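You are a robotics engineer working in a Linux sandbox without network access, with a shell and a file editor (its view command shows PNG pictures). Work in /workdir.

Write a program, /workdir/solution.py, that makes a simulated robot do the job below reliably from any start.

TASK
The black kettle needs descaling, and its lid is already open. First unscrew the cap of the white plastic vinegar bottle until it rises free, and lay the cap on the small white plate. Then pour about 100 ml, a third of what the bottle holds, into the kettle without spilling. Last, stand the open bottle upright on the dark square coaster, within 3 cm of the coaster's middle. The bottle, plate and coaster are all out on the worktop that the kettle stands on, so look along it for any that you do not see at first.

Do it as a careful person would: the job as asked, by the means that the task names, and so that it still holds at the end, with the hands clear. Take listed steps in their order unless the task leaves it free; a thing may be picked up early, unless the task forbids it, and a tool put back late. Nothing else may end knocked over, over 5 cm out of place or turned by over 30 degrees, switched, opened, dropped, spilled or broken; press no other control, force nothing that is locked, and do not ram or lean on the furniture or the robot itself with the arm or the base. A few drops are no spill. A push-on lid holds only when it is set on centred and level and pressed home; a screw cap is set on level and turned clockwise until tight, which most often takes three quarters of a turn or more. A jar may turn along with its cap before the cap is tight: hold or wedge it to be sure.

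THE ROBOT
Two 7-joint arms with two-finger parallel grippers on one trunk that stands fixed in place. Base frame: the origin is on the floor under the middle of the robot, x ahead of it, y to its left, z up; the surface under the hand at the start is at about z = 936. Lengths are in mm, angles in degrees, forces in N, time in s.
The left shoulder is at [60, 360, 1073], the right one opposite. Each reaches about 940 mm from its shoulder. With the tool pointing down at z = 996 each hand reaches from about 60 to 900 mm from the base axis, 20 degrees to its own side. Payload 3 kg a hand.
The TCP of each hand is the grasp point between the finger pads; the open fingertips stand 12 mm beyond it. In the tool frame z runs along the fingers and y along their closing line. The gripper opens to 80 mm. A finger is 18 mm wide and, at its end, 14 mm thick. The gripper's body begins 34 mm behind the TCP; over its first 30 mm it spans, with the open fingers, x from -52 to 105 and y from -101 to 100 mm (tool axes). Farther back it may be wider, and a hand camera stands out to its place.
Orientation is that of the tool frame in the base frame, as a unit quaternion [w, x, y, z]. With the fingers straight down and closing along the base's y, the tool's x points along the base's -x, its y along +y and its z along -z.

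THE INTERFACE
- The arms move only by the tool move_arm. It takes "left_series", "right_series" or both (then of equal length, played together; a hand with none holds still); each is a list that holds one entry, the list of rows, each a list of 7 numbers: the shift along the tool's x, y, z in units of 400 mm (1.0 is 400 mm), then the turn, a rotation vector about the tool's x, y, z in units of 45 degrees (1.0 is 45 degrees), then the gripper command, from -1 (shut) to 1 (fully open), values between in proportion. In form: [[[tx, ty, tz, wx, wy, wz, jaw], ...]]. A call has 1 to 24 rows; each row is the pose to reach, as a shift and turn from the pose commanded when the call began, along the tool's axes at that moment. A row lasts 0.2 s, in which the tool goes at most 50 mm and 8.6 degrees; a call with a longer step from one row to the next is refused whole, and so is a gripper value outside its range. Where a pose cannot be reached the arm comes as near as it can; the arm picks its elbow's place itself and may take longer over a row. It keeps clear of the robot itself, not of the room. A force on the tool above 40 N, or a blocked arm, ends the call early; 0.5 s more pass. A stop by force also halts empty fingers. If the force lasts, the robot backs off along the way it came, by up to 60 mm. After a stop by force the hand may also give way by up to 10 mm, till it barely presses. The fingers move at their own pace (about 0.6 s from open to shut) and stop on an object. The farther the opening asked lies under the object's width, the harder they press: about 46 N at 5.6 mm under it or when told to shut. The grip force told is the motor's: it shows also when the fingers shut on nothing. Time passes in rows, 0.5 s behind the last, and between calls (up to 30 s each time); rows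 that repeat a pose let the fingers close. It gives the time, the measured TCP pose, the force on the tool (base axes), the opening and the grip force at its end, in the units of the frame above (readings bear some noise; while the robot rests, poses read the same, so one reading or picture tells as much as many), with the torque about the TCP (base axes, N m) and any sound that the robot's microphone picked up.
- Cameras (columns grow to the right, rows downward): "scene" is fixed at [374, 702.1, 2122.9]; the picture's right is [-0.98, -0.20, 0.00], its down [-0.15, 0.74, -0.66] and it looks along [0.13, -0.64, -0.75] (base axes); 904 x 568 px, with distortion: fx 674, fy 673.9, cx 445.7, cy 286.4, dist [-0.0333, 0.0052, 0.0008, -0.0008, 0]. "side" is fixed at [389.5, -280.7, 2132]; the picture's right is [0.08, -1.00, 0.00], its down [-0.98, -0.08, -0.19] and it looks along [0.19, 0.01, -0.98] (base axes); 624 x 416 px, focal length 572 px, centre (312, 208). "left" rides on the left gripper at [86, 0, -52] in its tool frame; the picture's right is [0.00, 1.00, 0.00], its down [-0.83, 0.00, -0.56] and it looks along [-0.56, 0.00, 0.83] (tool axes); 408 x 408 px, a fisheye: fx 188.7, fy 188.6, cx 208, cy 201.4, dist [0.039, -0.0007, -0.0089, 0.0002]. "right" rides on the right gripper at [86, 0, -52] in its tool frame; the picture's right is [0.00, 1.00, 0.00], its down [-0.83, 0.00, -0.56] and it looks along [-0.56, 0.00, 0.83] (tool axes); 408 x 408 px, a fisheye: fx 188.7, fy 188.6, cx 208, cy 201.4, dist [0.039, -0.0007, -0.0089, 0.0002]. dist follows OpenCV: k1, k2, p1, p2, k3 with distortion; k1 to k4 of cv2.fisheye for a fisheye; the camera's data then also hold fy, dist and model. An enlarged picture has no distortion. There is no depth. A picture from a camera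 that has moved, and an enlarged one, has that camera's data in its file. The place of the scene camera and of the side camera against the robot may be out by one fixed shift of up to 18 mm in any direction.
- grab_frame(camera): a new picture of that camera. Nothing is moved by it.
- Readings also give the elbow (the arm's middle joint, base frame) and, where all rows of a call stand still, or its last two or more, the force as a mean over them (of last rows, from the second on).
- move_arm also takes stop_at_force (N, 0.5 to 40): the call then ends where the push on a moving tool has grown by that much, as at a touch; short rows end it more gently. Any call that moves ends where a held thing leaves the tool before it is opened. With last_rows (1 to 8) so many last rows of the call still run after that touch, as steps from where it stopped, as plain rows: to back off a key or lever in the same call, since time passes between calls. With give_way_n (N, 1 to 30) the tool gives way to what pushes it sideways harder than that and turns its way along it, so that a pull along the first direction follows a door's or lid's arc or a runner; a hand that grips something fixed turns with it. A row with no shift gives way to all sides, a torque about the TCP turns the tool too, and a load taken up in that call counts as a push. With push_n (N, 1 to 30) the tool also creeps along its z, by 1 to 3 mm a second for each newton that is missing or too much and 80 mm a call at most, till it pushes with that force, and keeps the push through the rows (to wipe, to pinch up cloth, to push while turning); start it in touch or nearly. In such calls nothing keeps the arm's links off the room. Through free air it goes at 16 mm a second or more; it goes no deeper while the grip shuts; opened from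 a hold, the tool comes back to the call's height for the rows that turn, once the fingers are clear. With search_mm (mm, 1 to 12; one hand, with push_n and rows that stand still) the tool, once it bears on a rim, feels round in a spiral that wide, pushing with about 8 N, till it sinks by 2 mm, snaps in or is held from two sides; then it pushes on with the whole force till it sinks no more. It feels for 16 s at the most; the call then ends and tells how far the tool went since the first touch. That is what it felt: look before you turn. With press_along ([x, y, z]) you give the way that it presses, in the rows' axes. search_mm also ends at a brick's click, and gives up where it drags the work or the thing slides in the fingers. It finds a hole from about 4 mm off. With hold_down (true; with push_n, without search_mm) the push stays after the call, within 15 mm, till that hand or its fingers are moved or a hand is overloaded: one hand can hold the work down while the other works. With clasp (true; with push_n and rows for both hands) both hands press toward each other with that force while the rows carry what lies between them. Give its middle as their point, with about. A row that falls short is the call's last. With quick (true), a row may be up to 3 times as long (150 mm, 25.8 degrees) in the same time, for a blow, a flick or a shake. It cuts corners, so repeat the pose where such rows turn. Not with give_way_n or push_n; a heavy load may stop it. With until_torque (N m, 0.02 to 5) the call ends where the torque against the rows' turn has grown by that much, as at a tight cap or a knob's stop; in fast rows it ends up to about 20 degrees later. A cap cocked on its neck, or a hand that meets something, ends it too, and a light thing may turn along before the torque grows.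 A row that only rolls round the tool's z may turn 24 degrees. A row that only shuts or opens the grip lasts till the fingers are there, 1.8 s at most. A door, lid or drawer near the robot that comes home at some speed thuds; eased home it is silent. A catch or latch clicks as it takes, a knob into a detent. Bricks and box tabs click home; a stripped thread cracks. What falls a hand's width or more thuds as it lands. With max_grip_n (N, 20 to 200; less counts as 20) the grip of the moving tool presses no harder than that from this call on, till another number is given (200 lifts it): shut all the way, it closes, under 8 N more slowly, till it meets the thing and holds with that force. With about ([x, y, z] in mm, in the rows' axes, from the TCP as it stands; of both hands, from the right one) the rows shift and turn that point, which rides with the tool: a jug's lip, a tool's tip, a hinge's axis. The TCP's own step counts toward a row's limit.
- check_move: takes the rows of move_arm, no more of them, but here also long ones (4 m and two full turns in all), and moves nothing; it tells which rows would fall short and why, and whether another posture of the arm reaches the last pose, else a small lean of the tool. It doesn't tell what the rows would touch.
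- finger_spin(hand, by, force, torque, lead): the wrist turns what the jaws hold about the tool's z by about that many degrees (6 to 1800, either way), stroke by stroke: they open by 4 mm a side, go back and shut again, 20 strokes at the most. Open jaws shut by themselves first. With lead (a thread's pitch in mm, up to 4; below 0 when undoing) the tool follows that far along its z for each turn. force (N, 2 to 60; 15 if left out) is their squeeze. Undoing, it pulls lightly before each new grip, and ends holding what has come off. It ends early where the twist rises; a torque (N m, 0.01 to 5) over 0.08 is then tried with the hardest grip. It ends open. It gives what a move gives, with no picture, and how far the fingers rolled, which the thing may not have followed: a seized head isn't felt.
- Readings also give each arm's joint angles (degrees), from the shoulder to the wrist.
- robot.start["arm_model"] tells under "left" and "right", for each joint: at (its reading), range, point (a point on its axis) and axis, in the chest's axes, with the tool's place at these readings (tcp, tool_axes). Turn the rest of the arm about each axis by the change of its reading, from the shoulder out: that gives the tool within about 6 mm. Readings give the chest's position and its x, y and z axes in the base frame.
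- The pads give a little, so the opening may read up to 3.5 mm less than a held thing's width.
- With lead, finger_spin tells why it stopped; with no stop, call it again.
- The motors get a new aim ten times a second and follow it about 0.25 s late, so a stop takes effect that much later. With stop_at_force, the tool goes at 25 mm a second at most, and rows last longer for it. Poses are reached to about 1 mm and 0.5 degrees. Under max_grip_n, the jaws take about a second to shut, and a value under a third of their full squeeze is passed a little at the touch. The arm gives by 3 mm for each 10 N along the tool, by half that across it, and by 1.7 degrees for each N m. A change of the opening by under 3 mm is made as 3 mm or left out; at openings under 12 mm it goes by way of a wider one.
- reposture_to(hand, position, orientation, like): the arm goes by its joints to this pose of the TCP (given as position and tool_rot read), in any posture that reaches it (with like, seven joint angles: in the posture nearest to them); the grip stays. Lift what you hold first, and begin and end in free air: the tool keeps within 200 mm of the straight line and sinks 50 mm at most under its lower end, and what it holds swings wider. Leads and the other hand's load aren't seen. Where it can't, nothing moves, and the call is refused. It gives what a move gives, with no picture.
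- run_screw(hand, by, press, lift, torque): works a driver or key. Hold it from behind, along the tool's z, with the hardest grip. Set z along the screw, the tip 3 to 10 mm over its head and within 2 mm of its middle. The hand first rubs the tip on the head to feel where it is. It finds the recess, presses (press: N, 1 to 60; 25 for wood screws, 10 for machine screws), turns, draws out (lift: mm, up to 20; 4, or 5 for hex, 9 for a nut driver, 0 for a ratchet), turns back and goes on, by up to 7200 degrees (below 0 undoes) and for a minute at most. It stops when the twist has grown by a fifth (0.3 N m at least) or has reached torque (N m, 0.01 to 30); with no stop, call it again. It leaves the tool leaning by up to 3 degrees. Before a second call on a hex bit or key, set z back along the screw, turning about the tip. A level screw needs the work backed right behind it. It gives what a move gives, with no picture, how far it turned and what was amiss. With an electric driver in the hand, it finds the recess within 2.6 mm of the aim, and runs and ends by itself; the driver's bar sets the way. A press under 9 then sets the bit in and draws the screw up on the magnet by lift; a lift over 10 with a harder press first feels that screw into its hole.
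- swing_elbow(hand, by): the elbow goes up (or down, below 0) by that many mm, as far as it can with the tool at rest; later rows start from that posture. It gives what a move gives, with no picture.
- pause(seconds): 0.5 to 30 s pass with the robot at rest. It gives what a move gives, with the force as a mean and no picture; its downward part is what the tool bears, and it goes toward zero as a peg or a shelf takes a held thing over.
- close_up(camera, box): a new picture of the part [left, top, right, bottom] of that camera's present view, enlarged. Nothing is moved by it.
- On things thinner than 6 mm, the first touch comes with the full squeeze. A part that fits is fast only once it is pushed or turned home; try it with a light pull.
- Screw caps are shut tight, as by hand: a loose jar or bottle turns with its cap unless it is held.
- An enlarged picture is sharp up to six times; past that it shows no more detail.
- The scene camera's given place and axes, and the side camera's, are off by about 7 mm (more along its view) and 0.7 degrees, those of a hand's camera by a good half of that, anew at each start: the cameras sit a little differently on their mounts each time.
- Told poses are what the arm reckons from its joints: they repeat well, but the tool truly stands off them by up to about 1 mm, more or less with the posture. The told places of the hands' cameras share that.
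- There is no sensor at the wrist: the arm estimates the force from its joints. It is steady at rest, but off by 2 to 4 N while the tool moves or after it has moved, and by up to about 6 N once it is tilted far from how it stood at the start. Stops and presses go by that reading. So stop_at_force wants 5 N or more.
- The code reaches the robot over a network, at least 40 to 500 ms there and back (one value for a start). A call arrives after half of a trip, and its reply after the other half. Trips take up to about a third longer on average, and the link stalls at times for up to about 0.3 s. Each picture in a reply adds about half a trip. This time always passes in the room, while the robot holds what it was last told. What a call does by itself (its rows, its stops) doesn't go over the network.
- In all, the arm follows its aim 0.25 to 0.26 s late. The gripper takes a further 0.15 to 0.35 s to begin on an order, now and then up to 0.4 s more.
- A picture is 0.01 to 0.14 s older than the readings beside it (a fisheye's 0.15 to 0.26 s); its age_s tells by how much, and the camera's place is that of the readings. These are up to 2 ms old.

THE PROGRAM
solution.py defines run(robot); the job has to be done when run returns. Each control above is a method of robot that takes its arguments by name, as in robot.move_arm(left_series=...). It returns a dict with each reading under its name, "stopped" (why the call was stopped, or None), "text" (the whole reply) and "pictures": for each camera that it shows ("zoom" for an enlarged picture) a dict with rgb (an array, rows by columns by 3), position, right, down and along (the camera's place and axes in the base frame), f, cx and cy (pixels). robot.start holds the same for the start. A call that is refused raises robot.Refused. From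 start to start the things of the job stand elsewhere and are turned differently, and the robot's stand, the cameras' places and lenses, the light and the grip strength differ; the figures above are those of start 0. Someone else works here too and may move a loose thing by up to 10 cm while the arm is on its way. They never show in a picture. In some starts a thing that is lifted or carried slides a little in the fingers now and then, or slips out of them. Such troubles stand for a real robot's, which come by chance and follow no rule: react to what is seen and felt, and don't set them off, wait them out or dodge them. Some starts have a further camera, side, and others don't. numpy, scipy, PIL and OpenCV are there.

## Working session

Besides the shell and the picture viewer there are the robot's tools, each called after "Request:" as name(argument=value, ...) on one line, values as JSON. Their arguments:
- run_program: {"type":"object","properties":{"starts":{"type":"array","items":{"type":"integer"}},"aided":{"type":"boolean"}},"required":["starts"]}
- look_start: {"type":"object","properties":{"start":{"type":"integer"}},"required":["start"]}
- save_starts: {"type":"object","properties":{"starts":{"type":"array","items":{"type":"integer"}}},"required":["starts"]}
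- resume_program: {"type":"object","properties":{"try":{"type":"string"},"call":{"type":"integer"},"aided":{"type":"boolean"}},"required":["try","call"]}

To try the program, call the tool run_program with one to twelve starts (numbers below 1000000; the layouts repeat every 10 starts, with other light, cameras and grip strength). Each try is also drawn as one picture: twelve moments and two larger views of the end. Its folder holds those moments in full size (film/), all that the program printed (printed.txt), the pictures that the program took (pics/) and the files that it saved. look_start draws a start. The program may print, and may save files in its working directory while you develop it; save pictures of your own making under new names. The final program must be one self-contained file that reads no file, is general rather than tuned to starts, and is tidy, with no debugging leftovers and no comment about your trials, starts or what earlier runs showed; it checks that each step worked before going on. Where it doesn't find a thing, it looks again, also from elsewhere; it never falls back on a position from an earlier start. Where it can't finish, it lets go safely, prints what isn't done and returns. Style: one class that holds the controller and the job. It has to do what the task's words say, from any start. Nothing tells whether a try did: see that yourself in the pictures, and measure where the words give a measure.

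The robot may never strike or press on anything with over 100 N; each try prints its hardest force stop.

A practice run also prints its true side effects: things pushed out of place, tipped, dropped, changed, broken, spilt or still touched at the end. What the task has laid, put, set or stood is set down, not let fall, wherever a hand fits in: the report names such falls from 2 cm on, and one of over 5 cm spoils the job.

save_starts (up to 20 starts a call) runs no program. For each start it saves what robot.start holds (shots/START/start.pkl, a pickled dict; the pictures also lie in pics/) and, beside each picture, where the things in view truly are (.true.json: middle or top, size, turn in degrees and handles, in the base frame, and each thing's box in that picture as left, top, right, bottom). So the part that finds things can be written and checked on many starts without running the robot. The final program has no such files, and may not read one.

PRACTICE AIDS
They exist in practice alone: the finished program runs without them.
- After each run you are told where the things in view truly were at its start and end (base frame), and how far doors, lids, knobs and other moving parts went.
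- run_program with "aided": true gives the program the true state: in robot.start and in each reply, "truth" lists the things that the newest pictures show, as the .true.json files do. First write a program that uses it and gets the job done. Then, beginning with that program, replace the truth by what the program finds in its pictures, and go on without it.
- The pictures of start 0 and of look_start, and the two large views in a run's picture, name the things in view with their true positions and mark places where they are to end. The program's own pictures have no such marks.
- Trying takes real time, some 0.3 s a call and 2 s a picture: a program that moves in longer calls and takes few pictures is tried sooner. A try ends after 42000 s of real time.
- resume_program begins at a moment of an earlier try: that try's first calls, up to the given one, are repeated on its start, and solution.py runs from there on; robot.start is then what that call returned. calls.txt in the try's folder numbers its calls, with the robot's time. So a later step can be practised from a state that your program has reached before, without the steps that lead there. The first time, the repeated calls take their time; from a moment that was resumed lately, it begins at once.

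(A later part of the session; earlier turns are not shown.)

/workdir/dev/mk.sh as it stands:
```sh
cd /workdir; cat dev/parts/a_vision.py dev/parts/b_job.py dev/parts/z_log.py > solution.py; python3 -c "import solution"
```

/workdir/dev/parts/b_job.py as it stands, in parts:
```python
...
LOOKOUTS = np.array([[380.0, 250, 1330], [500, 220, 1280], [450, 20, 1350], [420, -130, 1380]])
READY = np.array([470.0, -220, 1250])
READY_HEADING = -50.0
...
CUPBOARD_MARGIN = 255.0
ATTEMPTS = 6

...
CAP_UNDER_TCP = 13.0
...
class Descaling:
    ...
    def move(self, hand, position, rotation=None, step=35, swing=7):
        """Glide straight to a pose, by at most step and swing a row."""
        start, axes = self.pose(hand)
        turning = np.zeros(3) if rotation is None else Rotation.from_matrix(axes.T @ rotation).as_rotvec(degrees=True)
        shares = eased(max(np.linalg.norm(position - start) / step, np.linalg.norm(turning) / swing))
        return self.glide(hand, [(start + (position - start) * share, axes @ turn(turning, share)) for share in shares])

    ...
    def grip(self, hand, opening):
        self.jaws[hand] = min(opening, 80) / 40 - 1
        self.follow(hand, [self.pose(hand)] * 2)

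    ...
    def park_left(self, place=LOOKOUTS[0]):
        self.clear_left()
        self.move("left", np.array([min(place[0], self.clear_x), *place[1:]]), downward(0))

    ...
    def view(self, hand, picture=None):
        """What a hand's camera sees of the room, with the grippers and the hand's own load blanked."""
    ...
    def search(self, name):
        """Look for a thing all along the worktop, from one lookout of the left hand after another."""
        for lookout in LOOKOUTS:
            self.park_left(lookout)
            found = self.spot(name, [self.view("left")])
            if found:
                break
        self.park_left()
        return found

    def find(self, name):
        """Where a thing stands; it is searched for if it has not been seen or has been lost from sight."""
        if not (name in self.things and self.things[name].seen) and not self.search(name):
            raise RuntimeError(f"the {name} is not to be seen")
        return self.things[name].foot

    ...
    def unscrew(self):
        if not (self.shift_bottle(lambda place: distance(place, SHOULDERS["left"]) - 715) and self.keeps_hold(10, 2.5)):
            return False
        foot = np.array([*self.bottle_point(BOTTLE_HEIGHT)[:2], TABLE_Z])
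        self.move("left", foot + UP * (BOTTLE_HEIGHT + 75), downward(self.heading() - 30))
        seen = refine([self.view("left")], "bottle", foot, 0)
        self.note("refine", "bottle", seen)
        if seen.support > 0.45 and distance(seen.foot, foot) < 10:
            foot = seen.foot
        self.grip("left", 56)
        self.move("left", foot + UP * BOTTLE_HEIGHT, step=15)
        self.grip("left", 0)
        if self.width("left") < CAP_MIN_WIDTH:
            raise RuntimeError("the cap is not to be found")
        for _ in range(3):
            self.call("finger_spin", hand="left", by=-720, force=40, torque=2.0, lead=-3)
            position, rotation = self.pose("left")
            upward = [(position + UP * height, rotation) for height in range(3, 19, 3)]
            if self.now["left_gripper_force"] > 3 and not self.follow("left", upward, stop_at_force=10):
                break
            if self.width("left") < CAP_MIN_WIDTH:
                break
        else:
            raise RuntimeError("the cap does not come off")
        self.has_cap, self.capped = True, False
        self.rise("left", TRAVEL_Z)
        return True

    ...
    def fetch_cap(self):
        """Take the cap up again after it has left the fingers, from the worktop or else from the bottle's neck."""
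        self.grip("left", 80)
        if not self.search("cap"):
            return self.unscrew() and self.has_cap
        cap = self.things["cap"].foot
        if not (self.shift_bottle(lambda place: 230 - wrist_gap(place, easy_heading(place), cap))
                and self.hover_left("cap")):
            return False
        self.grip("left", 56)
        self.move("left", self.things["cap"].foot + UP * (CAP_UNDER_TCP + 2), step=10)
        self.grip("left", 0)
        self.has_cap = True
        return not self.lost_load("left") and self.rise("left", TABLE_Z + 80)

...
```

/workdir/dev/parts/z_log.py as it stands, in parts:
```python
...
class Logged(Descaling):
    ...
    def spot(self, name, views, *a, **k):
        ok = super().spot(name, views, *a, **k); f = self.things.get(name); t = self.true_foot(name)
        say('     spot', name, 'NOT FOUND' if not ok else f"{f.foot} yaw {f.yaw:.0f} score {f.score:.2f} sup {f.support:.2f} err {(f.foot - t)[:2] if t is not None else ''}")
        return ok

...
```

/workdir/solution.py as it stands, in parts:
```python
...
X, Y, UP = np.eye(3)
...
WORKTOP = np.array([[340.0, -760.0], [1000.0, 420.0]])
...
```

View /workdir/runs/014_start37/film.png

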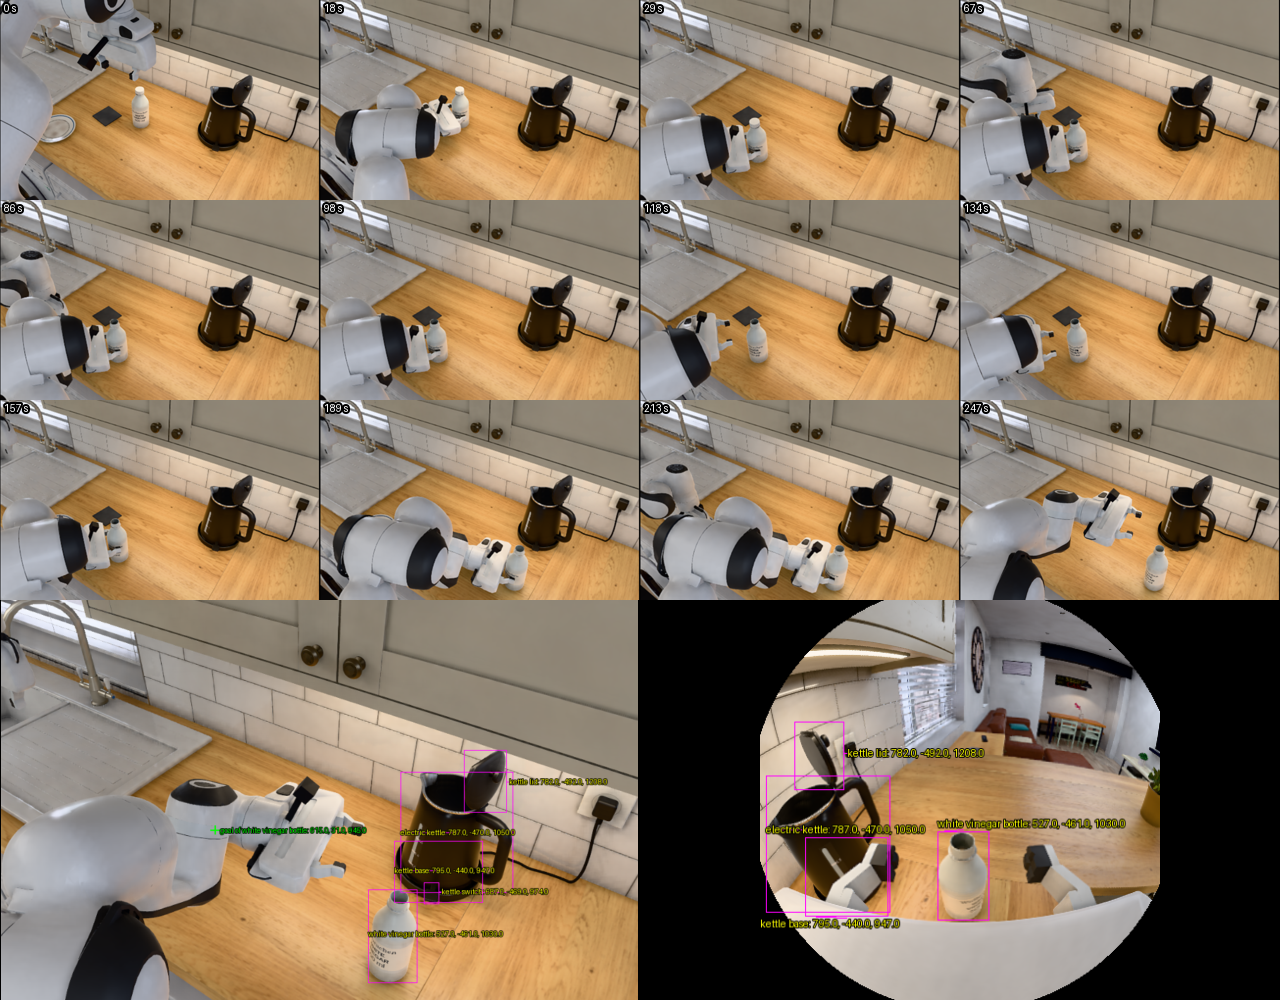

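```bash
cd /workdir; sed -n '/FAULT/,$p' runs/014_start37/log.txt | cut -c1-200 | awk 'NR>=118' | sed 's/glide<move<//; s/<lay_cap//'; echo; sed -n '/FAULT/,$p' runs/014_start36/log.txt | cut -c1-220; grep -A3 FAULT runs/014_start32/log.txt | cut -c1-160; grep -h "refine kettle" runs/014*/log.txt
```

```text
117 183.8 [505] measure_hold<set_down<shift_bottle<fetch_cap r [ 525.3 -454.9 1042.6] F[-1.7  0.  -2.4] w69.0/39 B [22.4 -0.2  6.2] t0/0  
      hold [ 0.3 -0.2 -0.8] 0.87
118 189.2 [518] lower_to_touch<set_down<shift_bottle<fetch_cap r [ 525.6 -454.8 1007.7] F[-1.8  1.   1.3] w69.0/40 B [22.3  0.1  6.4] t0/0 STOP stopped in row 20 (right hand): the force on the
119 191.8 [524] hover_left<hover_left<fetch_cap l [ 356.1   40.3 1199.9] F[ 0.5 -0.2  0. ] w79.8/0 B [22.3 -0.1  6.4] t0/0  
120 191.8 [525] view<stays<hover_left<hover_left<fetch_cap l [ 356.1   40.3 1199.9] F[ 0.5 -0.2  0. ] w79.8/0 B [22.3 -0.1  6.4] t0/0  
      refine cap [359.1  43.2 936. ] 0 0.85 err [ 0.1 -1.8]
121 193.8 [529] hover_left<hover_left<fetch_cap l [ 358.8   43.6 1066.5] F[ 1.  -0.3 -0.3] w79.8/0 B [22.3 -0.1  6.4] t0/0  
122 193.8 [530] view<stays<hover_left<hover_left<fetch_cap l [ 358.8   43.6 1066.5] F[ 1.  -0.3 -0.3] w79.8/0 B [22.3 -0.1  6.4] t0/0  
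      refine cap [359.3  44.6 936. ] 0 0.83 err [ 0.3 -0.4]
123 195.6 [534] hover_left<hover_left<fetch_cap l [360.1  44.6 985.9] F[ 1.3 -1.6  1.9] w79.8/0 B [22.3 -0.1  6.4] t0/0  
124 195.6 [534] view<stays<hover_left<hover_left<fetch_cap l [360.1  44.6 985.9] F[ 1.3 -1.6  1.9] w79.8/0 B [22.3 -0.1  6.4] t0/0  
      refine cap [359.7  44.9 936. ] 0 0.83 err [ 0.7 -0.1]
125 197.2 [537] grip<fetch_cap l [360.   44.7 986. ] F[0.8 0.  1.9] w55.9/0 B [22.3 -0.1  6.4] t0/0  
126 198.9 [541] fetch_cap l [359.9  44.6 950.4] F[0.6 0.8 0.8] w55.9/0 B [22.3 -0.   6.4] t0/0  
127 201.2 [546] grip<fetch_cap l [359.9  44.6 950.5] F[0.7 0.7 0.7] w34.7/40 B [22.3 -0.   6.4] t0/0  
128 202.8 [551] rise<rise<fetch_cap l [ 359.7   45.1 1016.1] F[ 0.4 -0.1 -1.5] w34.7/40 B [22.3 -0.1  6.4] t0/0 C [ 1.7 -0.1  6.1] t180  
129 205.4 [558] rise<rise<clear_left<hover_left<hover_left l [ 358.4   44.6 1200.2] F[0.6 0.3 0.1] w34.7/41 B [22.3 -0.   6.4] t0/0 C [1.4 0.4 6.2] t180  
130 207.2 [563] hover_left<hover_left l [ 426.2  155.4 1199.8] F[ 1.3 -0.2  0.1] w34.5/40 B [22.3 -0.1  6.4] t0/0 C [ 1.2 -0.4  6.8] t180  
131 207.2 [563] view<stays<hover_left<hover_left l [ 426.2  155.4 1199.8] F[ 1.3 -0.2  0.1] w34.5/40 B [22.3 -0.1  6.4] t0/0 C [ 1.2 -0.4  6.8] t180  
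      refine plate [424.9 152.8 936. ] 0 0.73 err [-1.1 -1.2]
132 209.2 [568] hover_left<hover_left l [ 424.9  152.2 1065.8] F[ 0.   0.2 -0.5] w34.5/40 B [22.3  0.1  6.4] t0/0 C [ 0.9 -0.2  6.8] t180  
133 209.2 [569] view<stays<hover_left<hover_left l [ 424.9  152.2 1065.8] F[ 0.   0.2 -0.5] w34.5/40 B [22.3  0.1  6.4] t0/0 C [ 0.9 -0.2  6.8] t180  
      refine plate [425.4 153.5 936. ] 0 0.83 err [-0.6 -0.5]
134 210.9 [574] hover_left<hover_left l [424.9 152.9 986. ] F[ 0.3 -0.2  1.4] w34.5/40 B [22.3  0.1  6.5] t0/0 C [0.9 0.1 6. ] t180  
135 210.9 [574] view<stays<hover_left<hover_left l [424.9 152.9 986. ] F[ 0.3 -0.2  1.4] w34.5/40 B [22.3  0.1  6.5] t0/0 C [0.9 0.1 6. ] t180  
      refine plate [425.8 153.3 936. ] 0 0.69 err [-0.2 -0.7]
136 212.5 [578] lay_cap l [425.9 153.6 969.5] F[-0.8 -0.7  0.9] w34.5/40 B [22.3 -0.   6.4] t0/0 C [0.8 0.4 6.5] t180  
137 214.7 [584] lower_to_touch l [426.3 153.5 958.8] F[-0.4 -0.5  0.4] w34.5/40 B [22.3 -0.   6.4] t0/0 C [1.2 0.5 6.8] t180 STOP stopped in row 8 (left hand): the force on the tool changed by
138 216.3 [587] grip l [426.3 153.5 958.8] F[-0.6 -0.5  0.4] w55.7/0 B [22.3 -0.1  6.4] t0/0  
139 217.9 [591] rise<rise l [ 425.4  153.5 1025.4] F[ 0.4  0.3 -0.5] w55.7/0 B [22.3 -0.1  6.4] t0/0  
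140 217.9 [592] view l [ 425.4  153.5 1025.4] F[ 0.4  0.3 -0.5] w55.7/0 B [22.3 -0.1  6.4] t0/0  
      refine cap [436.5 153.4 944. ] 0 0.36 err [11.5 -0.6]
141 219.6 [595] grip l [ 425.4  153.5 1025.6] F[ 0.4  0.1 -0.4] w79.6/0 B [22.3 -0.1  6.4] t0/0  
142 222.0 [600] rise<rise<clear_left<park_left l [ 424.7  154.1 1200.3] F[ 1.2 -0.4 -0.2] w79.6/0 B [22.3 -0.   6.5] t0/0  
143 224.0 [604] park_left l [ 380.3  250.1 1330.1] F[ 1.1 -2.3  0.2] w79.6/0 B [22.3 -0.   6.4] t0/0  
144 225.2 [607] park_left<search l [ 380.6  250.2 1330. ] F[ 0.9 -1.8  0.4] w79.6/0 B [22.3 -0.1  6.4] t0/0  
145 225.2 [608] view<search l [ 380.6  250.2 1330. ] F[ 0.9 -1.8  0.4] w79.6/0 B [22.3 -0.1  6.4] t0/0  
     spot cap [ 933.2 -719.   936. ] yaw 0 score 0.79 sup 0.42 err [ 508.2 -873. ]
146 226.6 [611] park_left<search l [ 379.7  249.4 1329.8] F[ 1.  -1.  -0.5] w79.6/0 B [22.3 -0.1  6.4] t0/0  
147 227.6 [613] grip<fetch_cap l [ 379.7  249.4 1329.8] F[ 0.9 -1.  -0.5] w79.6/0 B [22.3 -0.   6.4] t0/0  
148 228.8 [615] park_left<search<fetch_cap l [ 380.5  250.1 1330. ] F[ 0.9 -1.6  0.9] w79.6/0 B [22.3 -0.   6.4] t0/0  
149 228.8 [616] view<search<fetch_cap l [ 380.5  250.1 1330. ] F[ 0.9 -1.6  0.9] w79.6/0 B [22.3 -0.   6.4] t0/0  
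     spot cap [ 950.  -708.8  936. ] yaw 0 score 0.74 sup 0.46 err [ 525.  -862.8]
150 230.2 [619] park_left<search<fetch_cap l [ 379.8  249.6 1329.9] F[ 1.2 -0.4  1.1] w79.6/0 B [22.3 -0.   6.4] t0/0  
151 234.2 [628] hover_left<hover_left<fetch_cap l [ 450.8 -203.  1266.7] F[-0.1  0.6  0.7] w79.6/0 B [22.3 -0.1  6.3] t0/0  
152 235.2 [631] grip<free_left<let_go l [ 450.8 -202.9 1266.7] F[0.  0.5 0.3] w79.6/0 B [22.3  0.   6.3] t0/0  
153 239.0 [639] park_left<free_left<let_go l [ 379.6  249.9 1330.1] F[0.5 0.7 0.7] w79.6/0 B [22.3 -0.   6.5] t0/0  
154 240.1 [642] lower_to_touch<set_down<put_back<free_right<let_go r [ 525.4 -454.8 1007.7] F[-1.   0.7  0.1] w69.0/40 B [22.3 -0.1  6.4] t0/0 STOP stopped in row 3 (right hand): the force on the tool
155 242.2 [647] grip<release_bottle<put_back<free_right<let_go r [ 525.4 -454.7 1007.7] F[-1.1  1.   0.7] w80.0/0  
156 244.3 [655] release_bottle<put_back<free_right<let_go r [ 505.8 -371.1 1010.6] F[-3.   0.1  0.8] w80.0/0  
157 246.9 [663] rise<rise<release_bottle<put_back<free_right<let_go r [ 506.3 -372.6 1200.4] F[-2.3 -0.5  0.9] w80.0/0  

!!!!! FAULT cap_raise
27 91.8 [228] glide<move<free_left<let_go l [487.7  70.2 995.2] F[1.8 0.  0.5] w34.4/51 B [21.6  0.6  6.7] t0/0 C [ 0.7 -0.2  4.2] t0  
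28 97.0 [242] lower_to_touch<free_left<let_go l [488.   69.7 956.2] F[1.8 1.1 0.2] w34.4/51 B [21.6  0.6  6.7] t0/0 C [0.  0.3 4.2] t0 STOP stopped in row 23 (left hand): the force on the tool changed by as much as was a
29 98.2 [245] lower_to_touch<free_left<let_go l [488.1  69.3 956.3] F[1.5 0.2 1. ] w34.4/51 B [21.6  0.6  6.7] t0/0 C [ 0.1 -0.3  4.3] t0 STOP stopped in row 2 (left hand): the force on the tool changed by as much as was
30 99.7 [249] grip<free_left<let_go l [488.1  69.2 956.3] F[1.3 0.3 0.8] w56.3/0 B [21.6  0.6  6.7] t0/0  
31 102.7 [256] glide<move<rise<rise<clear_left<park_left<free_left<let_go l [ 487.9   70.8 1199.6] F[ 0.8  0.2 -1.6] w56.3/0 B [21.6  0.5  6.7] t0/0  
32 105.4 [262] glide<move<park_left<free_left<let_go l [ 379.8  250.5 1330. ] F[ 2.7  0.4 -2.6] w56.3/0 B [21.6 -0.   6. ] t0/0  
33 106.5 [265] lower_to_touch<set_down<put_back<free_right<let_go r [ 454.1 -226.5 1008. ] F[-2.  -0.6 -2.6] w68.6/51 B [22.   0.5  6.7] t0/0 STOP stopped in row 2 (right hand): the force on the tool changed by as much a
34 107.8 [269] grip<release_bottle<put_back<free_right<let_go r [ 454.1 -226.5 1008.1] F[-1.8 -0.4 -0.3] w79.5/0  
35 110.0 [276] glide<move<release_bottle<put_back<free_right<let_go r [ 399.8 -160.5 1011.1] F[-1.3 -0.5 -0.1] w79.5/0  
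36 112.7 [286] glide<move<rise<rise<release_bottle<put_back<free_right<let_go r [ 400.3 -160.7 1200. ] F[-0.7 -0.6 -0.3] w79.5/0  
!!!!! FAULT beliefs
3 8.1 [15] glide<move<close_in<take_bottle<shift_bottle<unscrew r [ 367.  -194.3 1199.6] F[-1.6 -0.7 -1.5] w80.0/0  
4 8.1 [16] view<stays<close_in<take_bottle<shift_bottle<unscrew r [ 367.  -194.3 1199.6] F[-1.6 -0.7 -1.5] w80.0/0  
      refine bottle [ 416.6 -254.5  936. ] 0 0.25 err [-51.4 -49.5]
--
!!!!! FAULT plate
24 59.3 [148] glide<move<hover_left<hover_left<lay_cap l [ 462.6   65.8 1200.6] F[ 1.5 -1.2 -0.3] w34.5/37 B [21.5  0.8  7. ] t0/0 C [0.6 0.2 4.6] t0  
25 59.3 [150] view<stays<hover_left<hover_left<lay_cap l [ 462.6   65.8 1200.6] F[ 1.5 -1.2 -0.3] w34.5/37 B [21.5  0.8  7. ] t0/0 C [0.6 0.2 4.6] t0  
      refine plate [465.1  73.4 936. ] 0 0.03 err [ 33.1 -83.6]
--
!!!!! FAULT kettle
41 81.0 [211] glide<move<carry<lift_bottle<pour<pour r [ 463.9 -199.2 1045. ] F[-0.1  1.2 -6. ] w66.9/37 B [22.  1.  7.] t0/0  
42 81.0 [212] measure_hold<keeps_hold<keeps_hold<lift_bottle<pour<pour r [ 463.9 -199.2 1045. ] F[-0.1  1.2 -6. ] w66.9/37 B [22.  1.  7.] t0/0  
      hold [ 1.4  0.1 -1.1] 0.86
--
!!!!! FAULT coaster
57 111.2 [291] glide<move<carry<stand_on_coaster<stand_on_coaster r [ 431.3 -208.6 1053.7] F[-0.2 -0.6 -4.3] w66.9/37 B [21.3  0.5  6.5] t0/0  
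58 111.2 [292] measure_hold<stand_on_coaster<stand_on_coaster r [ 431.3 -208.6 1053.7] F[-0.2 -0.6 -4.3] w66.9/37 B [21.3  0.5  6.5] t0/0  
      hold [ 1.7  0.1 -1. ] 0.77
      refine kettle [ 847.2 -490.1  936. ] -104 0.61 err [ 2.1 -0.5]
      refine kettle [ 845.7 -488.9  936. ] -104 0.58 err [0.6 0.7]
      refine kettle [ 844.5 -487.6  936. ] -104 0.59 err [-0.7  2. ]
      refine kettle [ 893.9 -439.6  936. ] -103 0.55 err [-1.2  0.9]
      refine kettle [ 893.7 -440.3  936. ] -104 0.58 err [-1.5  0.2]
```

```bash
cd /workdir; python3 - <<'E'
import re,glob
for f in sorted(glob.glob('runs/*/log.txt')):
    L=open(f).read().split('\n')
    C=[float(re.search(r' C \[(.*?)\]',l).group(1).split()[2]) for l in L if ' C [' in l]
    B=[(l.split()[0],round(float(re.search(r' B \[(.*?)\]',l).group(1).split()[0]))) for l in L if ' B [' in l]
    ch=[(b[0],a[1],b[1]) for a,b in zip(B,B[1:]) if b[1]<a[1]-1]
    print(f[5:16],'cap z',min(C,default=0),max(C,default=0),'bottle slides',ch, [l[l.index('MOVED'):][:70] for l in L if 'MOVED' in l and 'MOVED cap' not in l])
E
sed -n '/FAULT/,$p' runs/014_start37/log.txt | cut -c1-200 | awk 'NR>=75 && NR<118' | sed 's/glide<move<//; s/<lay_cap//' | grep -v "view<\|refine\|close_in" | cut -c1-170
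```

```text
009_start20 cap z 3.6 4.8 bottle slides [] []
009_start21 cap z 3.2 4.7 bottle slides [] []
010_start22 cap z 4.0 5.0 bottle slides [] []
010_start23 cap z 0 0 bottle slides [('16', 22, -4)] []
010_start24 cap z 3.4 5.4 bottle slides [('47', 23, 19), ('51', 20, 13), ('53', 13, 6)] []
010_start25 cap z 3.4 4.8 bottle slides [('18', 22, 20), ('32', 22, 20)] []
010_start26 cap z 4.7 5.8 bottle slides [] []
010_start27 cap z 3.6 4.6 bottle slides [('45', 22, 16), ('47', 16, 12)] ['MOVED plate [426.0, 154.0, 944.0]->[426.0, 151.0, 944.0] tilt 0 B [21.', 'MOVED bottle [612.0, 31.0, 1037.0]->[606.0, 31.0, 1036.0] tilt 0  ']
010_start28 cap z 3.9 5.1 bottle slides [('50', 21, 12)] []
010_start29 cap z 3.8 4.8 bottle slides [('17', 22, 11), ('45', 11, 5), ('47', 5, 0)] []
011_start23 cap z 4.5 5.9 bottle slides [('123', 21, 19), ('134', 20, 13), ('139', 14, 7), ('156', 6, 3)] []
011_start29 cap z 3.1 5.8 bottle slides [('15', 22, 18), ('19', 20, 18), ('102', 18, 7), ('118', 8, 2), ('146', 2, -2), ('151', -2, -8)] ['MOVED bottle [737.0, 33.0, 1038.0]->[731.0, 32.0, 1036.0] tilt 0  ']
012_start20 cap z 4.6 5.8 bottle slides [] []
012_start23 cap z 4.4 5.0 bottle slides [('15', 22, -15), ('58', 22, 20), ('67', 21, 12)] ['MOVED bottle [526.0, -124.0, 1037.0]->[524.0, -127.0, 1036.0] tilt 0  ']
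013_start20 cap z 4.2 5.1 bottle slides [] []
014_start30 cap z 27.4 76.9 bottle slides [] []
014_start32 cap z 3.9 4.8 bottle slides [] []
014_start35 cap z 4.9 5.8 bottle slides [] []
014_start36 cap z 4.2 4.5 bottle slides [] []
014_start37 cap z 5.1 256.1 bottle slides [('53', 20, -15)] []
93 150.8 [407] grip<take_bottle<shift_bottle<fetch_cap r [ 465.4 -158.  1007.8] F[-1.   0.4  1.8] w69.0/40  
94 153.1 [413] carry<lift_bottle<shift_bottle<fetch_cap r [ 465.2 -158.  1042.7] F[-2.1  1.2 -3. ] w69.0/39 B [ 5.3 -0.7  7. ] t0/0  
95 153.1 [413] measure_hold<keeps_hold<keeps_hold<lift_bottle<shift_bottle<fetch_cap r [ 465.2 -158.  1042.7] F[-2.1  1.2 -3. ] w69.0/39 B [ 5.3 -0.7  7. ] t0/0  
      hold [17.4 -0.2 -1.6] 0.81
96 156.7 [420] lower_to_touch<set_down<put_back<keeps_hold<keeps_hold<lift_bottle<shift_bottle<fetch_cap r [ 465.5 -158.3 1025.4] F[-0.8  0.  -2.3] w69.0/40 B [4.6 0.  7.
97 158.1 [425] grip<release_bottle<put_back<keeps_hold<keeps_hold<lift_bottle<shift_bottle<fetch_cap r [ 465.5 -158.2 1025.5] F[0.1 0.4 0.8] w80.0/0  
98 160.3 [432] release_bottle<put_back<keeps_hold<keeps_hold<lift_bottle<shift_bottle<fetch_cap r [ 400.7 -102.5 1027.8] F[-1.  -0.5  0.7] w80.0/0  
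99 162.7 [439] rise<rise<release_bottle<put_back<keeps_hold<keeps_hold<lift_bottle<shift_bottle<fetch_cap r [ 400.7 -101.9 1200.9] F[-3.1  0.   1.2] w80.0/0  
100 163.7 [443] grip<fetch_cap l [ 380.7  249.4 1330. ] F[ 0.7 -0.4  0.7] w79.8/0  
101 164.9 [447] park_left<search<fetch_cap l [ 380.1  250.3 1330.1] F[-0.1 -0.7  0.1] w79.8/0  
     spot cap [356.9  40.7 936. ] yaw 0 score 1.00 sup 0.52 err [-2.1 -4.3]
103 166.3 [452] park_left<search<fetch_cap l [ 380.1  250.2 1330. ] F[ 0.9 -0.1  0.2] w79.8/0  
113 176.9 [488] grip<take_bottle<shift_bottle<fetch_cap r [ 465.8 -158.3 1007.8] F[-2.4  0.9  2.7] w69.0/39  
114 178.8 [492] carry<lift_bottle<shift_bottle<fetch_cap r [ 465.9 -158.7 1042.8] F[-2.3  0.5 -2.5] w69.0/39 B [22.2 -0.1  6.7] t0/0  
115 178.8 [493] measure_hold<keeps_hold<keeps_hold<lift_bottle<shift_bottle<fetch_cap r [ 465.9 -158.7 1042.8] F[-2.3  0.5 -2.5] w69.0/39 B [22.2 -0.1  6.7] t0/0  
      hold [ 0.4 -0.2 -1. ] 0.82
116 183.8 [505] carry<set_down<shift_bottle<fetch_cap r [ 525.3 -454.9 1042.6] F[-1.7  0.  -2.4] w69.0/39 B [22.4 -0.2  6.2] t0/0  
```

```bash
cd /workdir; grep -h "refine cap" runs/01[0-4]*/log.txt | grep "944" | awk '{for(i=1;i<=NF;i++) if($i=="err") printf "%s ", $(i-1)}'; echo; python3 - <<'E'
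p='dev/parts/b_job.py'; s=open(p).read()
def rep(a,b):
    global s
    assert s.count(a)==1,a
    s=s.replace(a,b)
rep("ATTEMPTS = 6","ATTEMPTS = 8")
rep('''READY = np.array([470.0''','''LEFT_HAND_AREA = np.array([[330.0, -330.0], [760.0, 420.0]])
READY = np.array([470.0''')
rep('''            found = self.spot(name, [self.view("left")])
''','''            found = self.spot(name, [self.view("left")], LEFT_HAND_AREA if name == "cap" else WORKTOP)
''')
rep('''    def find(self, name):
        """Where a thing stands; it is searched for if it has not been seen or has been lost from sight."""
        if not (name in self.things and self.things[name].seen) and not self.search(name):
''','''    def knows(self, name):
        return name in self.things and self.things[name].seen

    def find(self, name):
        """Where a thing stands; it is searched for if it has not been seen or has been lost from sight."""
        if not (self.knows(name) or self.search(name)):
''')
rep('''            raise RuntimeError("the cap is not to be found")
''','''            self.grip("left", 80)
            self.park_left()
            return False
''')
rep('''        """Take the cap up again after it has left the fingers, from the worktop or else from the bottle's neck."""
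        self.grip("left", 80)
        if not self.search("cap"):
            return self.unscrew() and self.has_cap
        cap = self.things["cap"].foot
''','''        """Take the cap up again after it has left the fingers, from the bottle's neck or else from the worktop."""
        self.grip("left", 80)
        self.park_left()
        if not self.knows("cap") and self.unscrew():
            return self.has_cap
        cap = self.find("cap")
''')
rep('''        self.move("left", self.things["cap"].foot + UP * (CAP_UNDER_TCP + 2), step=10)
''','''        self.move("left", self.things.pop("cap").foot + UP * (CAP_UNDER_TCP + 2), step=10)
''')
open(p,'w').write(s)
E
sed -i "s/^FAULTS = .*/FAULTS = {597: ('cap_on_neck',)}/" dev/parts/z_log.py; sh dev/mk.sh; grep -n "^DRAWS\|^DRY\|^FAULTS" solution.py
```

```text
0.77 0.58 0.75 0.64 0.7 0.58 0.79 0.26 0.36 
905:DRAWS = 0
906:DRY = True
907:FAULTS = {597: ('cap_on_neck',)}
```

Request:
run_program(starts=[40,41,42,43,44,45,46,47,48,49,31,38], aided=true)

```text
start 40: the program ran to its end; ended at 164 s after 78 calls; force stops 0; side effects: none; picture: runs/015_start40/film.png
truly, at the start (base frame, mm): white vinegar bottle middle [597.0, -189.0, 1030.0], turned -43.0 degrees; used plate middle [537.0, 141.0, 944.0], turned -121.0 degrees; electric kettle middle [837.0, -521.0, 1050.0], turned -105.0 degrees; slate coaster middle [656.0, -63.0, 939.0], turned -77.0 degrees; lid middle [597.0, -189.0, 1119.0], turned -43.0 degrees
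truly, at the end (base frame, mm): white vinegar bottle middle [661.0, -66.0, 1036.0], turned -24.0 degrees; used plate middle [537.0, 140.0, 944.0], turned -120.0 degrees; electric kettle middle [837.0, -521.0, 1050.0], turned -105.0 degrees; slate coaster middle [656.0, -63.0, 939.0], turned -77.0 degrees; lid middle [526.0, 141.0, 952.0], turned -131.0 degrees; dryer water tank middle [504.0, -88.0, 774.0], turned -90.0 degrees
truly, parts that move: tumble dryer programme dial turns from 0 (shut) to 300 (open) degrees: -0 at the start, -0 to -0 on the way, -0 at the end; washing machine start button slides from 0 (shut) to 2 (open) mm: -0 at the start, -0 to -0 on the way, -0 at the end; washing machine power button slides from 0 (shut) to 2 (open) mm: -0 at the start, -0 to -0 on the way, -0 at the end; kettle switch turns from 0 (shut) to 14 (open) degrees: 0 at the start, 0 to 0 on the way, 0 at the end; washing machine programme dial turns from 0 (shut) to 315 (open) degrees: -0 at the start, -0 to -0 on the way, -0 at the end; washing machine soap drawer slides from 0 (shut) to 190 (open) mm: 0 at the start, 0 to 0 on the way, 0 at the end; kettle lid turns from 0 (shut) to 82 (open) degrees: 82 at the start, 82 to 82 on the way, 82 at the end
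Poured about 0 ml.
Done.

start 41: the program ran to its end; ended at 138 s after 65 calls; force stops 0; side effects: none; picture: runs/015_start41/film.png
truly, at the start (base frame, mm): white vinegar bottle middle [804.0, -113.0, 1030.0], turned -36.0 degrees; used plate middle [586.0, 207.0, 944.0], turned 180.0 degrees; electric kettle middle [887.0, -471.0, 1050.0], turned -105.0 degrees; slate coaster middle [711.0, 32.0, 939.0], turned -127.0 degrees
truly, at the end (base frame, mm): white vinegar bottle middle [715.0, 26.0, 1036.0], turned -27.0 degrees; used plate middle [586.0, 207.0, 944.0], turned 180.0 degrees; electric kettle middle [887.0, -471.0, 1050.0], turned -105.0 degrees; slate coaster middle [711.0, 32.0, 939.0], turned -127.0 degrees; lid middle [585.0, 210.0, 952.0], turned -158.0 degrees
truly, parts that move: kettle switch turns from 0 (shut) to 14 (open) degrees: 0 at the start, 0 to 0 on the way, 0 at the end; tumble dryer programme dial turns from 0 (shut) to 300 (open) degrees: -0 at the start, -0 to -0 on the way, -0 at the end; kettle lid turns from 0 (shut) to 82 (open) degrees: 82 at the start, 82 to 82 on the way, 82 at the end; washing machine programme dial turns from 0 (shut) to 315 (open) degrees: -0 at the start, -0 to -0 on the way, -0 at the end; washing machine soap drawer slides from 0 (shut) to 190 (open) mm: 0 at the start, 0 to 0 on the way, 0 at the end
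Poured about 0 ml.
Done.

start 42: the program ran to its end; ended at 129 s after 70 calls; force stops 0; side effects: none; picture: runs/015_start42/film.png
truly, at the start (base frame, mm): white vinegar bottle middle [468.0, -205.0, 1030.0], turned -3.0 degrees; used plate middle [432.0, 157.0, 944.0], turned -180.0 degrees; electric kettle middle [837.0, -520.0, 1050.0], turned -105.0 degrees; slate coaster middle [523.0, -11.0, 939.0], turned -138.0 degrees; lid middle [468.0, -205.0, 1119.0], turned -3.0 degrees
truly, at the end (base frame, mm): white vinegar bottle middle [528.0, -15.0, 1036.0], turned 22.0 degrees; used plate middle [432.0, 157.0, 944.0], turned 180.0 degrees; electric kettle middle [837.0, -520.0, 1050.0], turned -105.0 degrees; slate coaster middle [523.0, -11.0, 939.0], turned -138.0 degrees; lid middle [431.0, 157.0, 952.0], turned -106.0 degrees; dryer water tank middle [504.0, -88.0, 774.0], turned -90.0 degrees
truly, parts that move: tumble dryer programme dial turns from 0 (shut) to 300 (open) degrees: -0 at the start, -0 to -0 on the way, -0 at the end; washing machine start button slides from 0 (shut) to 2 (open) mm: -0 at the start, -0 to -0 on the way, -0 at the end; tumble dryer power button slides from 0 (shut) to 2 (open) mm: -0 at the start, -0 to -0 on the way, -0 at the end; kettle switch turns from 0 (shut) to 14 (open) degrees: 0 at the start, 0 to 0 on the way, 0 at the end; washing machine programme dial turns from 0 (shut) to 315 (open) degrees: -0 at the start, -0 to -0 on the way, -0 at the end; washing machine soap drawer slides from 0 (shut) to 190 (open) mm: 0 at the start, 0 to 0 on the way, 0 at the end; kettle lid turns from 0 (shut) to 82 (open) degrees: 82 at the start, 82 to 82 on the way, 82 at the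 end
Poured about 0 ml.
Done.

start 43: the program ran to its end; ended at 136 s after 65 calls; force stops 0; side effects: none; picture: runs/015_start43/film.png
truly, at the start (base frame, mm): white vinegar bottle middle [479.0, -286.0, 1030.0], turned 24.0 degrees; used plate middle [422.0, 109.0, 944.0], turned -72.0 degrees; electric kettle middle [787.0, -571.0, 1050.0], turned -105.0 degrees; slate coaster middle [520.0, -119.0, 939.0], turned 45.0 degrees; lid middle [479.0, -286.0, 1119.0], turned 24.0 degrees; kettle lid middle [781.0, -592.0, 1208.0], turned to 82.0 degrees (shut 0.0, open 82.0)
truly, at the end (base frame, mm): white vinegar bottle middle [531.0, -120.0, 1036.0], turned 44.0 degrees; used plate middle [422.0, 108.0, 944.0], turned -71.0 degrees; electric kettle middle [787.0, -571.0, 1050.0], turned -105.0 degrees; slate coaster middle [520.0, -119.0, 939.0], turned 45.0 degrees; lid middle [423.0, 108.0, 952.0], turned 112.0 degrees; dryer water tank middle [454.0, -138.0, 774.0], turned -90.0 degrees
truly, parts that move: kettle lid turns from 0 (shut) to 82 (open) degrees: 82 at the start, 82 to 82 on the way, 82 at the end; tumble dryer programme dial turns from 0 (shut) to 300 (open) degrees: -0 at the start, -0 to -0 on the way, -0 at the end; washing machine start button slides from 0 (shut) to 2 (open) mm: -0 at the start, -0 to -0 on the way, -0 at the end; washing machine power button slides from 0 (shut) to 2 (open) mm: -0 at the start, -0 to -0 on the way, -0 at the end; kettle switch turns from 0 (shut) to 14 (open) degrees: 0 at the start, 0 to 0 on the way, 0 at the end; washing machine programme dial turns from 0 (shut) to 315 (open) degrees: -0 at the start, -0 to -0 on the way, -0 at the end; washing machine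 soap drawer slides from 0 (shut) to 190 (open) mm: 0 at the start, 0 to 0 on the way, 0 at the end
Poured about 0 ml.
Done.

start 44: the program ran to its end; ended at 141 s after 60 calls; force stops 0; side effects: none; picture: runs/015_start44/film.png
truly, at the start (base frame, mm): white vinegar bottle middle [598.0, -104.0, 1030.0], turned 147.0 degrees; used plate middle [522.0, 200.0, 944.0], turned -14.0 degrees; electric kettle middle [887.0, -471.0, 1050.0], turned -105.0 degrees; slate coaster middle [702.0, 19.0, 939.0], turned 14.0 degrees; lid middle [598.0, -104.0, 1119.0], turned 147.0 degrees
truly, at the end (base frame, mm): white vinegar bottle middle [702.0, 17.0, 1036.0], turned 165.0 degrees; used plate middle [522.0, 200.0, 944.0], turned -14.0 degrees; electric kettle middle [887.0, -471.0, 1050.0], turned -105.0 degrees; slate coaster middle [702.0, 19.0, 939.0], turned 14.0 degrees; lid middle [521.0, 201.0, 952.0], turned 29.0 degrees; dryer water tank middle [554.0, -38.0, 774.0], turned -90.0 degrees
truly, parts that move: tumble dryer programme dial turns from 0 (shut) to 300 (open) degrees: -0 at the start, -0 to -0 on the way, -0 at the end; washing machine start button slides from 0 (shut) to 2 (open) mm: -0 at the start, -0 to -0 on the way, -0 at the end; kettle switch turns from 0 (shut) to 14 (open) degrees: 0 at the start, 0 to 0 on the way, 0 at the end; washing machine programme dial turns from 0 (shut) to 315 (open) degrees: -0 at the start, -0 to -0 on the way, -0 at the end; washing machine soap drawer slides from 0 (shut) to 190 (open) mm: 0 at the start, 0 to 0 on the way, 0 at the end; kettle lid turns from 0 (shut) to 82 (open) degrees: 82 at the start, 82 to 82 on the way, 82 at the end
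Poured about 0 ml.
Done.

start 45: the program ran to its end; ended at 132 s after 65 calls; force stops 0; side effects: none; picture: runs/015_start45/film.png
truly, at the start (base frame, mm): white vinegar bottle middle [807.0, -103.0, 1030.0], turned 166.0 degrees; used plate middle [613.0, 160.0, 944.0], turned 11.0 degrees; electric kettle middle [887.0, -470.0, 1050.0], turned -105.0 degrees; slate coaster middle [826.0, 100.0, 939.0], turned -39.0 degrees; lid middle [807.0, -103.0, 1119.0], turned 166.0 degrees
truly, at the end (base frame, mm): white vinegar bottle middle [827.0, 101.0, 1036.0], turned -152.0 degrees; used plate middle [613.0, 160.0, 944.0], turned 11.0 degrees; electric kettle middle [887.0, -470.0, 1050.0], turned -105.0 degrees; slate coaster middle [826.0, 100.0, 939.0], turned -39.0 degrees; lid middle [613.0, 160.0, 952.0], turned 43.0 degrees
truly, parts that move: kettle switch turns from 0 (shut) to 14 (open) degrees: 0 at the start, 0 to 0 on the way, 0 at the end; kettle lid turns from 0 (shut) to 82 (open) degrees: 82 at the start, 82 to 82 on the way, 82 at the end; tumble dryer programme dial turns from 0 (shut) to 300 (open) degrees: -0 at the start, -0 to -0 on the way, -0 at the end; washing machine start button slides from 0 (shut) to 2 (open) mm: -0 at the start, -0 to -0 on the way, -0 at the end; washing machine power button slides from 0 (shut) to 2 (open) mm: -0 at the start, -0 to -0 on the way, -0 at the end; washing machine programme dial turns from 0 (shut) to 315 (open) degrees: -0 at the start, -0 to -0 on the way, -0 at the end
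Poured about 0 ml.
Done.

start 46: the program ran to its end; ended at 152 s after 65 calls; force stops 0; side effects: none; picture: runs/015_start46/film.png
truly, at the start (base frame, mm): white vinegar bottle middle [591.0, -279.0, 1030.0], turned -79.0 degrees; used plate middle [489.0, 74.0, 944.0], turned 71.0 degrees; electric kettle middle [787.0, -571.0, 1050.0], turned -105.0 degrees; slate coaster middle [540.0, -130.0, 939.0], turned 83.0 degrees; lid middle [591.0, -279.0, 1119.0], turned -79.0 degrees; kettle lid middle [781.0, -592.0, 1208.0], turned to 82.0 degrees (shut 0.0, open 82.0)
truly, at the end (base frame, mm): white vinegar bottle middle [546.0, -129.0, 1036.0], turned -62.0 degrees; used plate middle [489.0, 74.0, 944.0], turned 71.0 degrees; electric kettle middle [787.0, -571.0, 1050.0], turned -105.0 degrees; slate coaster middle [540.0, -130.0, 939.0], turned 83.0 degrees; lid middle [491.0, 74.0, 952.0], turned 3.0 degrees; dryer water tank middle [454.0, -138.0, 774.0], turned -90.0 degrees
truly, parts that move: kettle lid turns from 0 (shut) to 82 (open) degrees: 82 at the start, 82 to 82 on the way, 82 at the end; kettle switch turns from 0 (shut) to 14 (open) degrees: 0 at the start, 0 to 0 on the way, 0 at the end; tumble dryer programme dial turns from 0 (shut) to 300 (open) degrees: -0 at the start, -0 to -0 on the way, -0 at the end; washing machine programme dial turns from 0 (shut) to 315 (open) degrees: -0 at the start, -0 to -0 on the way, -0 at the end
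Poured about 0 ml.
Done.

start 47: the program ran to its end; ended at 139 s after 65 calls; force stops 0; side effects: none; picture: runs/015_start47/film.png
truly, at the start (base frame, mm): white vinegar bottle middle [666.0, -124.0, 1030.0], turned -60.0 degrees; used plate middle [426.0, 154.0, 944.0], turned -84.0 degrees; electric kettle middle [787.0, -471.0, 1050.0], turned -105.0 degrees; slate coaster middle [615.0, 31.0, 939.0], turned -100.0 degrees; lid middle [666.0, -124.0, 1119.0], turned -60.0 degrees
truly, at the end (base frame, mm): white vinegar bottle middle [622.0, 34.0, 1036.0], turned -30.0 degrees; used plate middle [426.0, 154.0, 944.0], turned -84.0 degrees; electric kettle middle [787.0, -471.0, 1050.0], turned -105.0 degrees; slate coaster middle [615.0, 31.0, 939.0], turned -100.0 degrees; lid middle [427.0, 154.0, 952.0], turned 179.0 degrees
truly, parts that move: kettle lid turns from 0 (shut) to 82 (open) degrees: 82 at the start, 82 to 82 on the way, 82 at the end; kettle switch turns from 0 (shut) to 14 (open) degrees: 0 at the start, 0 to 0 on the way, 0 at the end; tumble dryer programme dial turns from 0 (shut) to 300 (open) degrees: -0 at the start, -0 to -0 on the way, -0 at the end; washing machine start button slides from 0 (shut) to 2 (open) mm: -0 at the start, -0 to -0 on the way, -0 at the end; washing machine power button slides from 0 (shut) to 2 (open) mm: -0 at the start, -0 to -0 on the way, -0 at the end; washing machine programme dial turns from 0 (shut) to 315 (open) degrees: -0 at the start, -0 to -0 on the way, -0 at the end
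Poured about 0 ml.
Done.

start 48: the program ran to its end; ended at 125 s after 65 calls; force stops 0; side effects: none; picture: runs/015_start48/film.png
truly, at the start (base frame, mm): white vinegar bottle middle [637.0, -186.0, 1030.0], turned -51.0 degrees; used plate middle [494.0, 188.0, 944.0], turned -64.0 degrees; electric kettle middle [887.0, -471.0, 1050.0], turned -105.0 degrees; slate coaster middle [648.0, -30.0, 939.0], turned 53.0 degrees; lid middle [637.0, -186.0, 1119.0], turned -51.0 degrees
truly, at the end (base frame, mm): white vinegar bottle middle [656.0, -34.0, 1036.0], turned -39.0 degrees; used plate middle [494.0, 188.0, 944.0], turned -64.0 degrees; electric kettle middle [887.0, -471.0, 1050.0], turned -105.0 degrees; slate coaster middle [648.0, -30.0, 939.0], turned 53.0 degrees; lid middle [494.0, 188.0, 952.0], turned -158.0 degrees; dryer water tank middle [554.0, -38.0, 774.0], turned -90.0 degrees
truly, parts that move: tumble dryer programme dial turns from 0 (shut) to 300 (open) degrees: -0 at the start, -0 to -0 on the way, -0 at the end; kettle switch turns from 0 (shut) to 14 (open) degrees: 0 at the start, 0 to 0 on the way, 0 at the end; kettle lid turns from 0 (shut) to 82 (open) degrees: 82 at the start, 82 to 82 on the way, 82 at the end; washing machine programme dial turns from 0 (shut) to 315 (open) degrees: -0 at the start, -0 to -0 on the way, -0 at the end; washing machine soap drawer slides from 0 (shut) to 190 (open) mm: 0 at the start, 0 to 0 on the way, 0 at the end
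Poured about 0 ml.
Done.

start 49: the program ran to its end; ended at 131 s after 65 calls; force stops 0; side effects: none; picture: runs/015_start49/film.png
truly, at the start (base frame, mm): white vinegar bottle middle [720.0, -210.0, 1030.0], turned -17.0 degrees; used plate middle [534.0, 85.0, 944.0], turned -66.0 degrees; electric kettle middle [837.0, -470.0, 1050.0], turned -105.0 degrees; slate coaster middle [735.0, 35.0, 939.0], turned -143.0 degrees
truly, at the end (base frame, mm): white vinegar bottle middle [742.0, 27.0, 1036.0], turned 22.0 degrees; used plate middle [534.0, 85.0, 944.0], turned -66.0 degrees; electric kettle middle [837.0, -470.0, 1050.0], turned -105.0 degrees; slate coaster middle [735.0, 35.0, 939.0], turned -143.0 degrees; lid middle [534.0, 85.0, 952.0], turned -131.0 degrees
truly, parts that move: kettle lid turns from 0 (shut) to 82 (open) degrees: 82 at the start, 82 to 82 on the way, 82 at the end; kettle switch turns from 0 (shut) to 14 (open) degrees: 0 at the start, 0 to 0 on the way, 0 at the end; tumble dryer programme dial turns from 0 (shut) to 300 (open) degrees: -0 at the start, -0 to -0 on the way, -0 at the end; washing machine programme dial turns from 0 (shut) to 315 (open) degrees: -0 at the start, -0 to -0 on the way, -0 at the end
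Poured about 0 ml.
Done.

start 31: the program ran to its end; ended at 129 s after 65 calls; force stops 0; side effects: none; picture: runs/015_start31/film.png
truly, at the start (base frame, mm): white vinegar bottle middle [804.0, -113.0, 1030.0], turned -36.0 degrees; used plate middle [586.0, 207.0, 944.0], turned -180.0 degrees; electric kettle middle [887.0, -470.0, 1050.0], turned -105.0 degrees; slate coaster middle [711.0, 32.0, 939.0], turned -127.0 degrees
truly, at the end (base frame, mm): white vinegar bottle middle [719.0, 27.0, 1036.0], turned -27.0 degrees; used plate middle [586.0, 207.0, 944.0], turned -180.0 degrees; electric kettle middle [887.0, -470.0, 1050.0], turned -105.0 degrees; slate coaster middle [711.0, 32.0, 939.0], turned -127.0 degrees; lid middle [587.0, 207.0, 952.0], turned -159.0 degrees
truly, parts that move: kettle switch turns from 0 (shut) to 14 (open) degrees: 0 at the start, 0 to 0 on the way, 0 at the end; tumble dryer programme dial turns from 0 (shut) to 300 (open) degrees: -0 at the start, -0 to -0 on the way, -0 at the end; kettle lid turns from 0 (shut) to 82 (open) degrees: 82 at the start, 82 to 82 on the way, 82 at the end; washing machine start button slides from 0 (shut) to 2 (open) mm: -0 at the start, -0 to -0 on the way, -0 at the end; washing machine power button slides from 0 (shut) to 2 (open) mm: -0 at the start, -0 to -0 on the way, -0 at the end; washing machine programme dial turns from 0 (shut) to 315 (open) degrees: -0 at the start, -0 to -0 on the way, -0 at the end; washing machine soap drawer slides from 0 (shut) to 190 (open) mm: 0 at the start, 0 to 0 on the way, 0 at the end
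Poured about 0 ml.
Done.

start 38: the program ran to its end; ended at 142 s after 65 calls; force stops 0; side effects: none; picture: runs/015_start38/film.png
truly, at the start (base frame, mm): white vinegar bottle middle [637.0, -186.0, 1030.0], turned -51.0 degrees; used plate middle [494.0, 188.0, 944.0], turned -64.0 degrees; electric kettle middle [887.0, -470.0, 1050.0], turned -105.0 degrees; slate coaster middle [648.0, -30.0, 939.0], turned 53.0 degrees; lid middle [637.0, -186.0, 1119.0], turned -51.0 degrees
truly, at the end (base frame, mm): white vinegar bottle middle [644.0, -32.0, 1036.0], turned -40.0 degrees; used plate middle [494.0, 188.0, 944.0], turned -64.0 degrees; electric kettle middle [887.0, -470.0, 1050.0], turned -105.0 degrees; slate coaster middle [648.0, -30.0, 939.0], turned 53.0 degrees; lid middle [493.0, 184.0, 952.0], turned -158.0 degrees; dryer water tank middle [554.0, -38.0, 774.0], turned -90.0 degrees
truly, parts that move: tumble dryer programme dial turns from 0 (shut) to 300 (open) degrees: -0 at the start, -0 to -0 on the way, -0 at the end; kettle switch turns from 0 (shut) to 14 (open) degrees: 0 at the start, 0 to 0 on the way, 0 at the end; washing machine start button slides from 0 (shut) to 2 (open) mm: -0 at the start, -0 to -0 on the way, -0 at the end; kettle lid turns from 0 (shut) to 82 (open) degrees: 82 at the start, 82 to 82 on the way, 82 at the end; washing machine power button slides from 0 (shut) to 2 (open) mm: -0 at the start, -0 to -0 on the way, -0 at the end; washing machine programme dial turns from 0 (shut) to 315 (open) degrees: -0 at the start, -0 to -0 on the way, -0 at the end; washing machine soap drawer slides from 0 (shut) to 190 (open) mm: 0 at the start, 0 to 0 on the way, 0 at the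 end
Poured about 0 ml.
Done.
```

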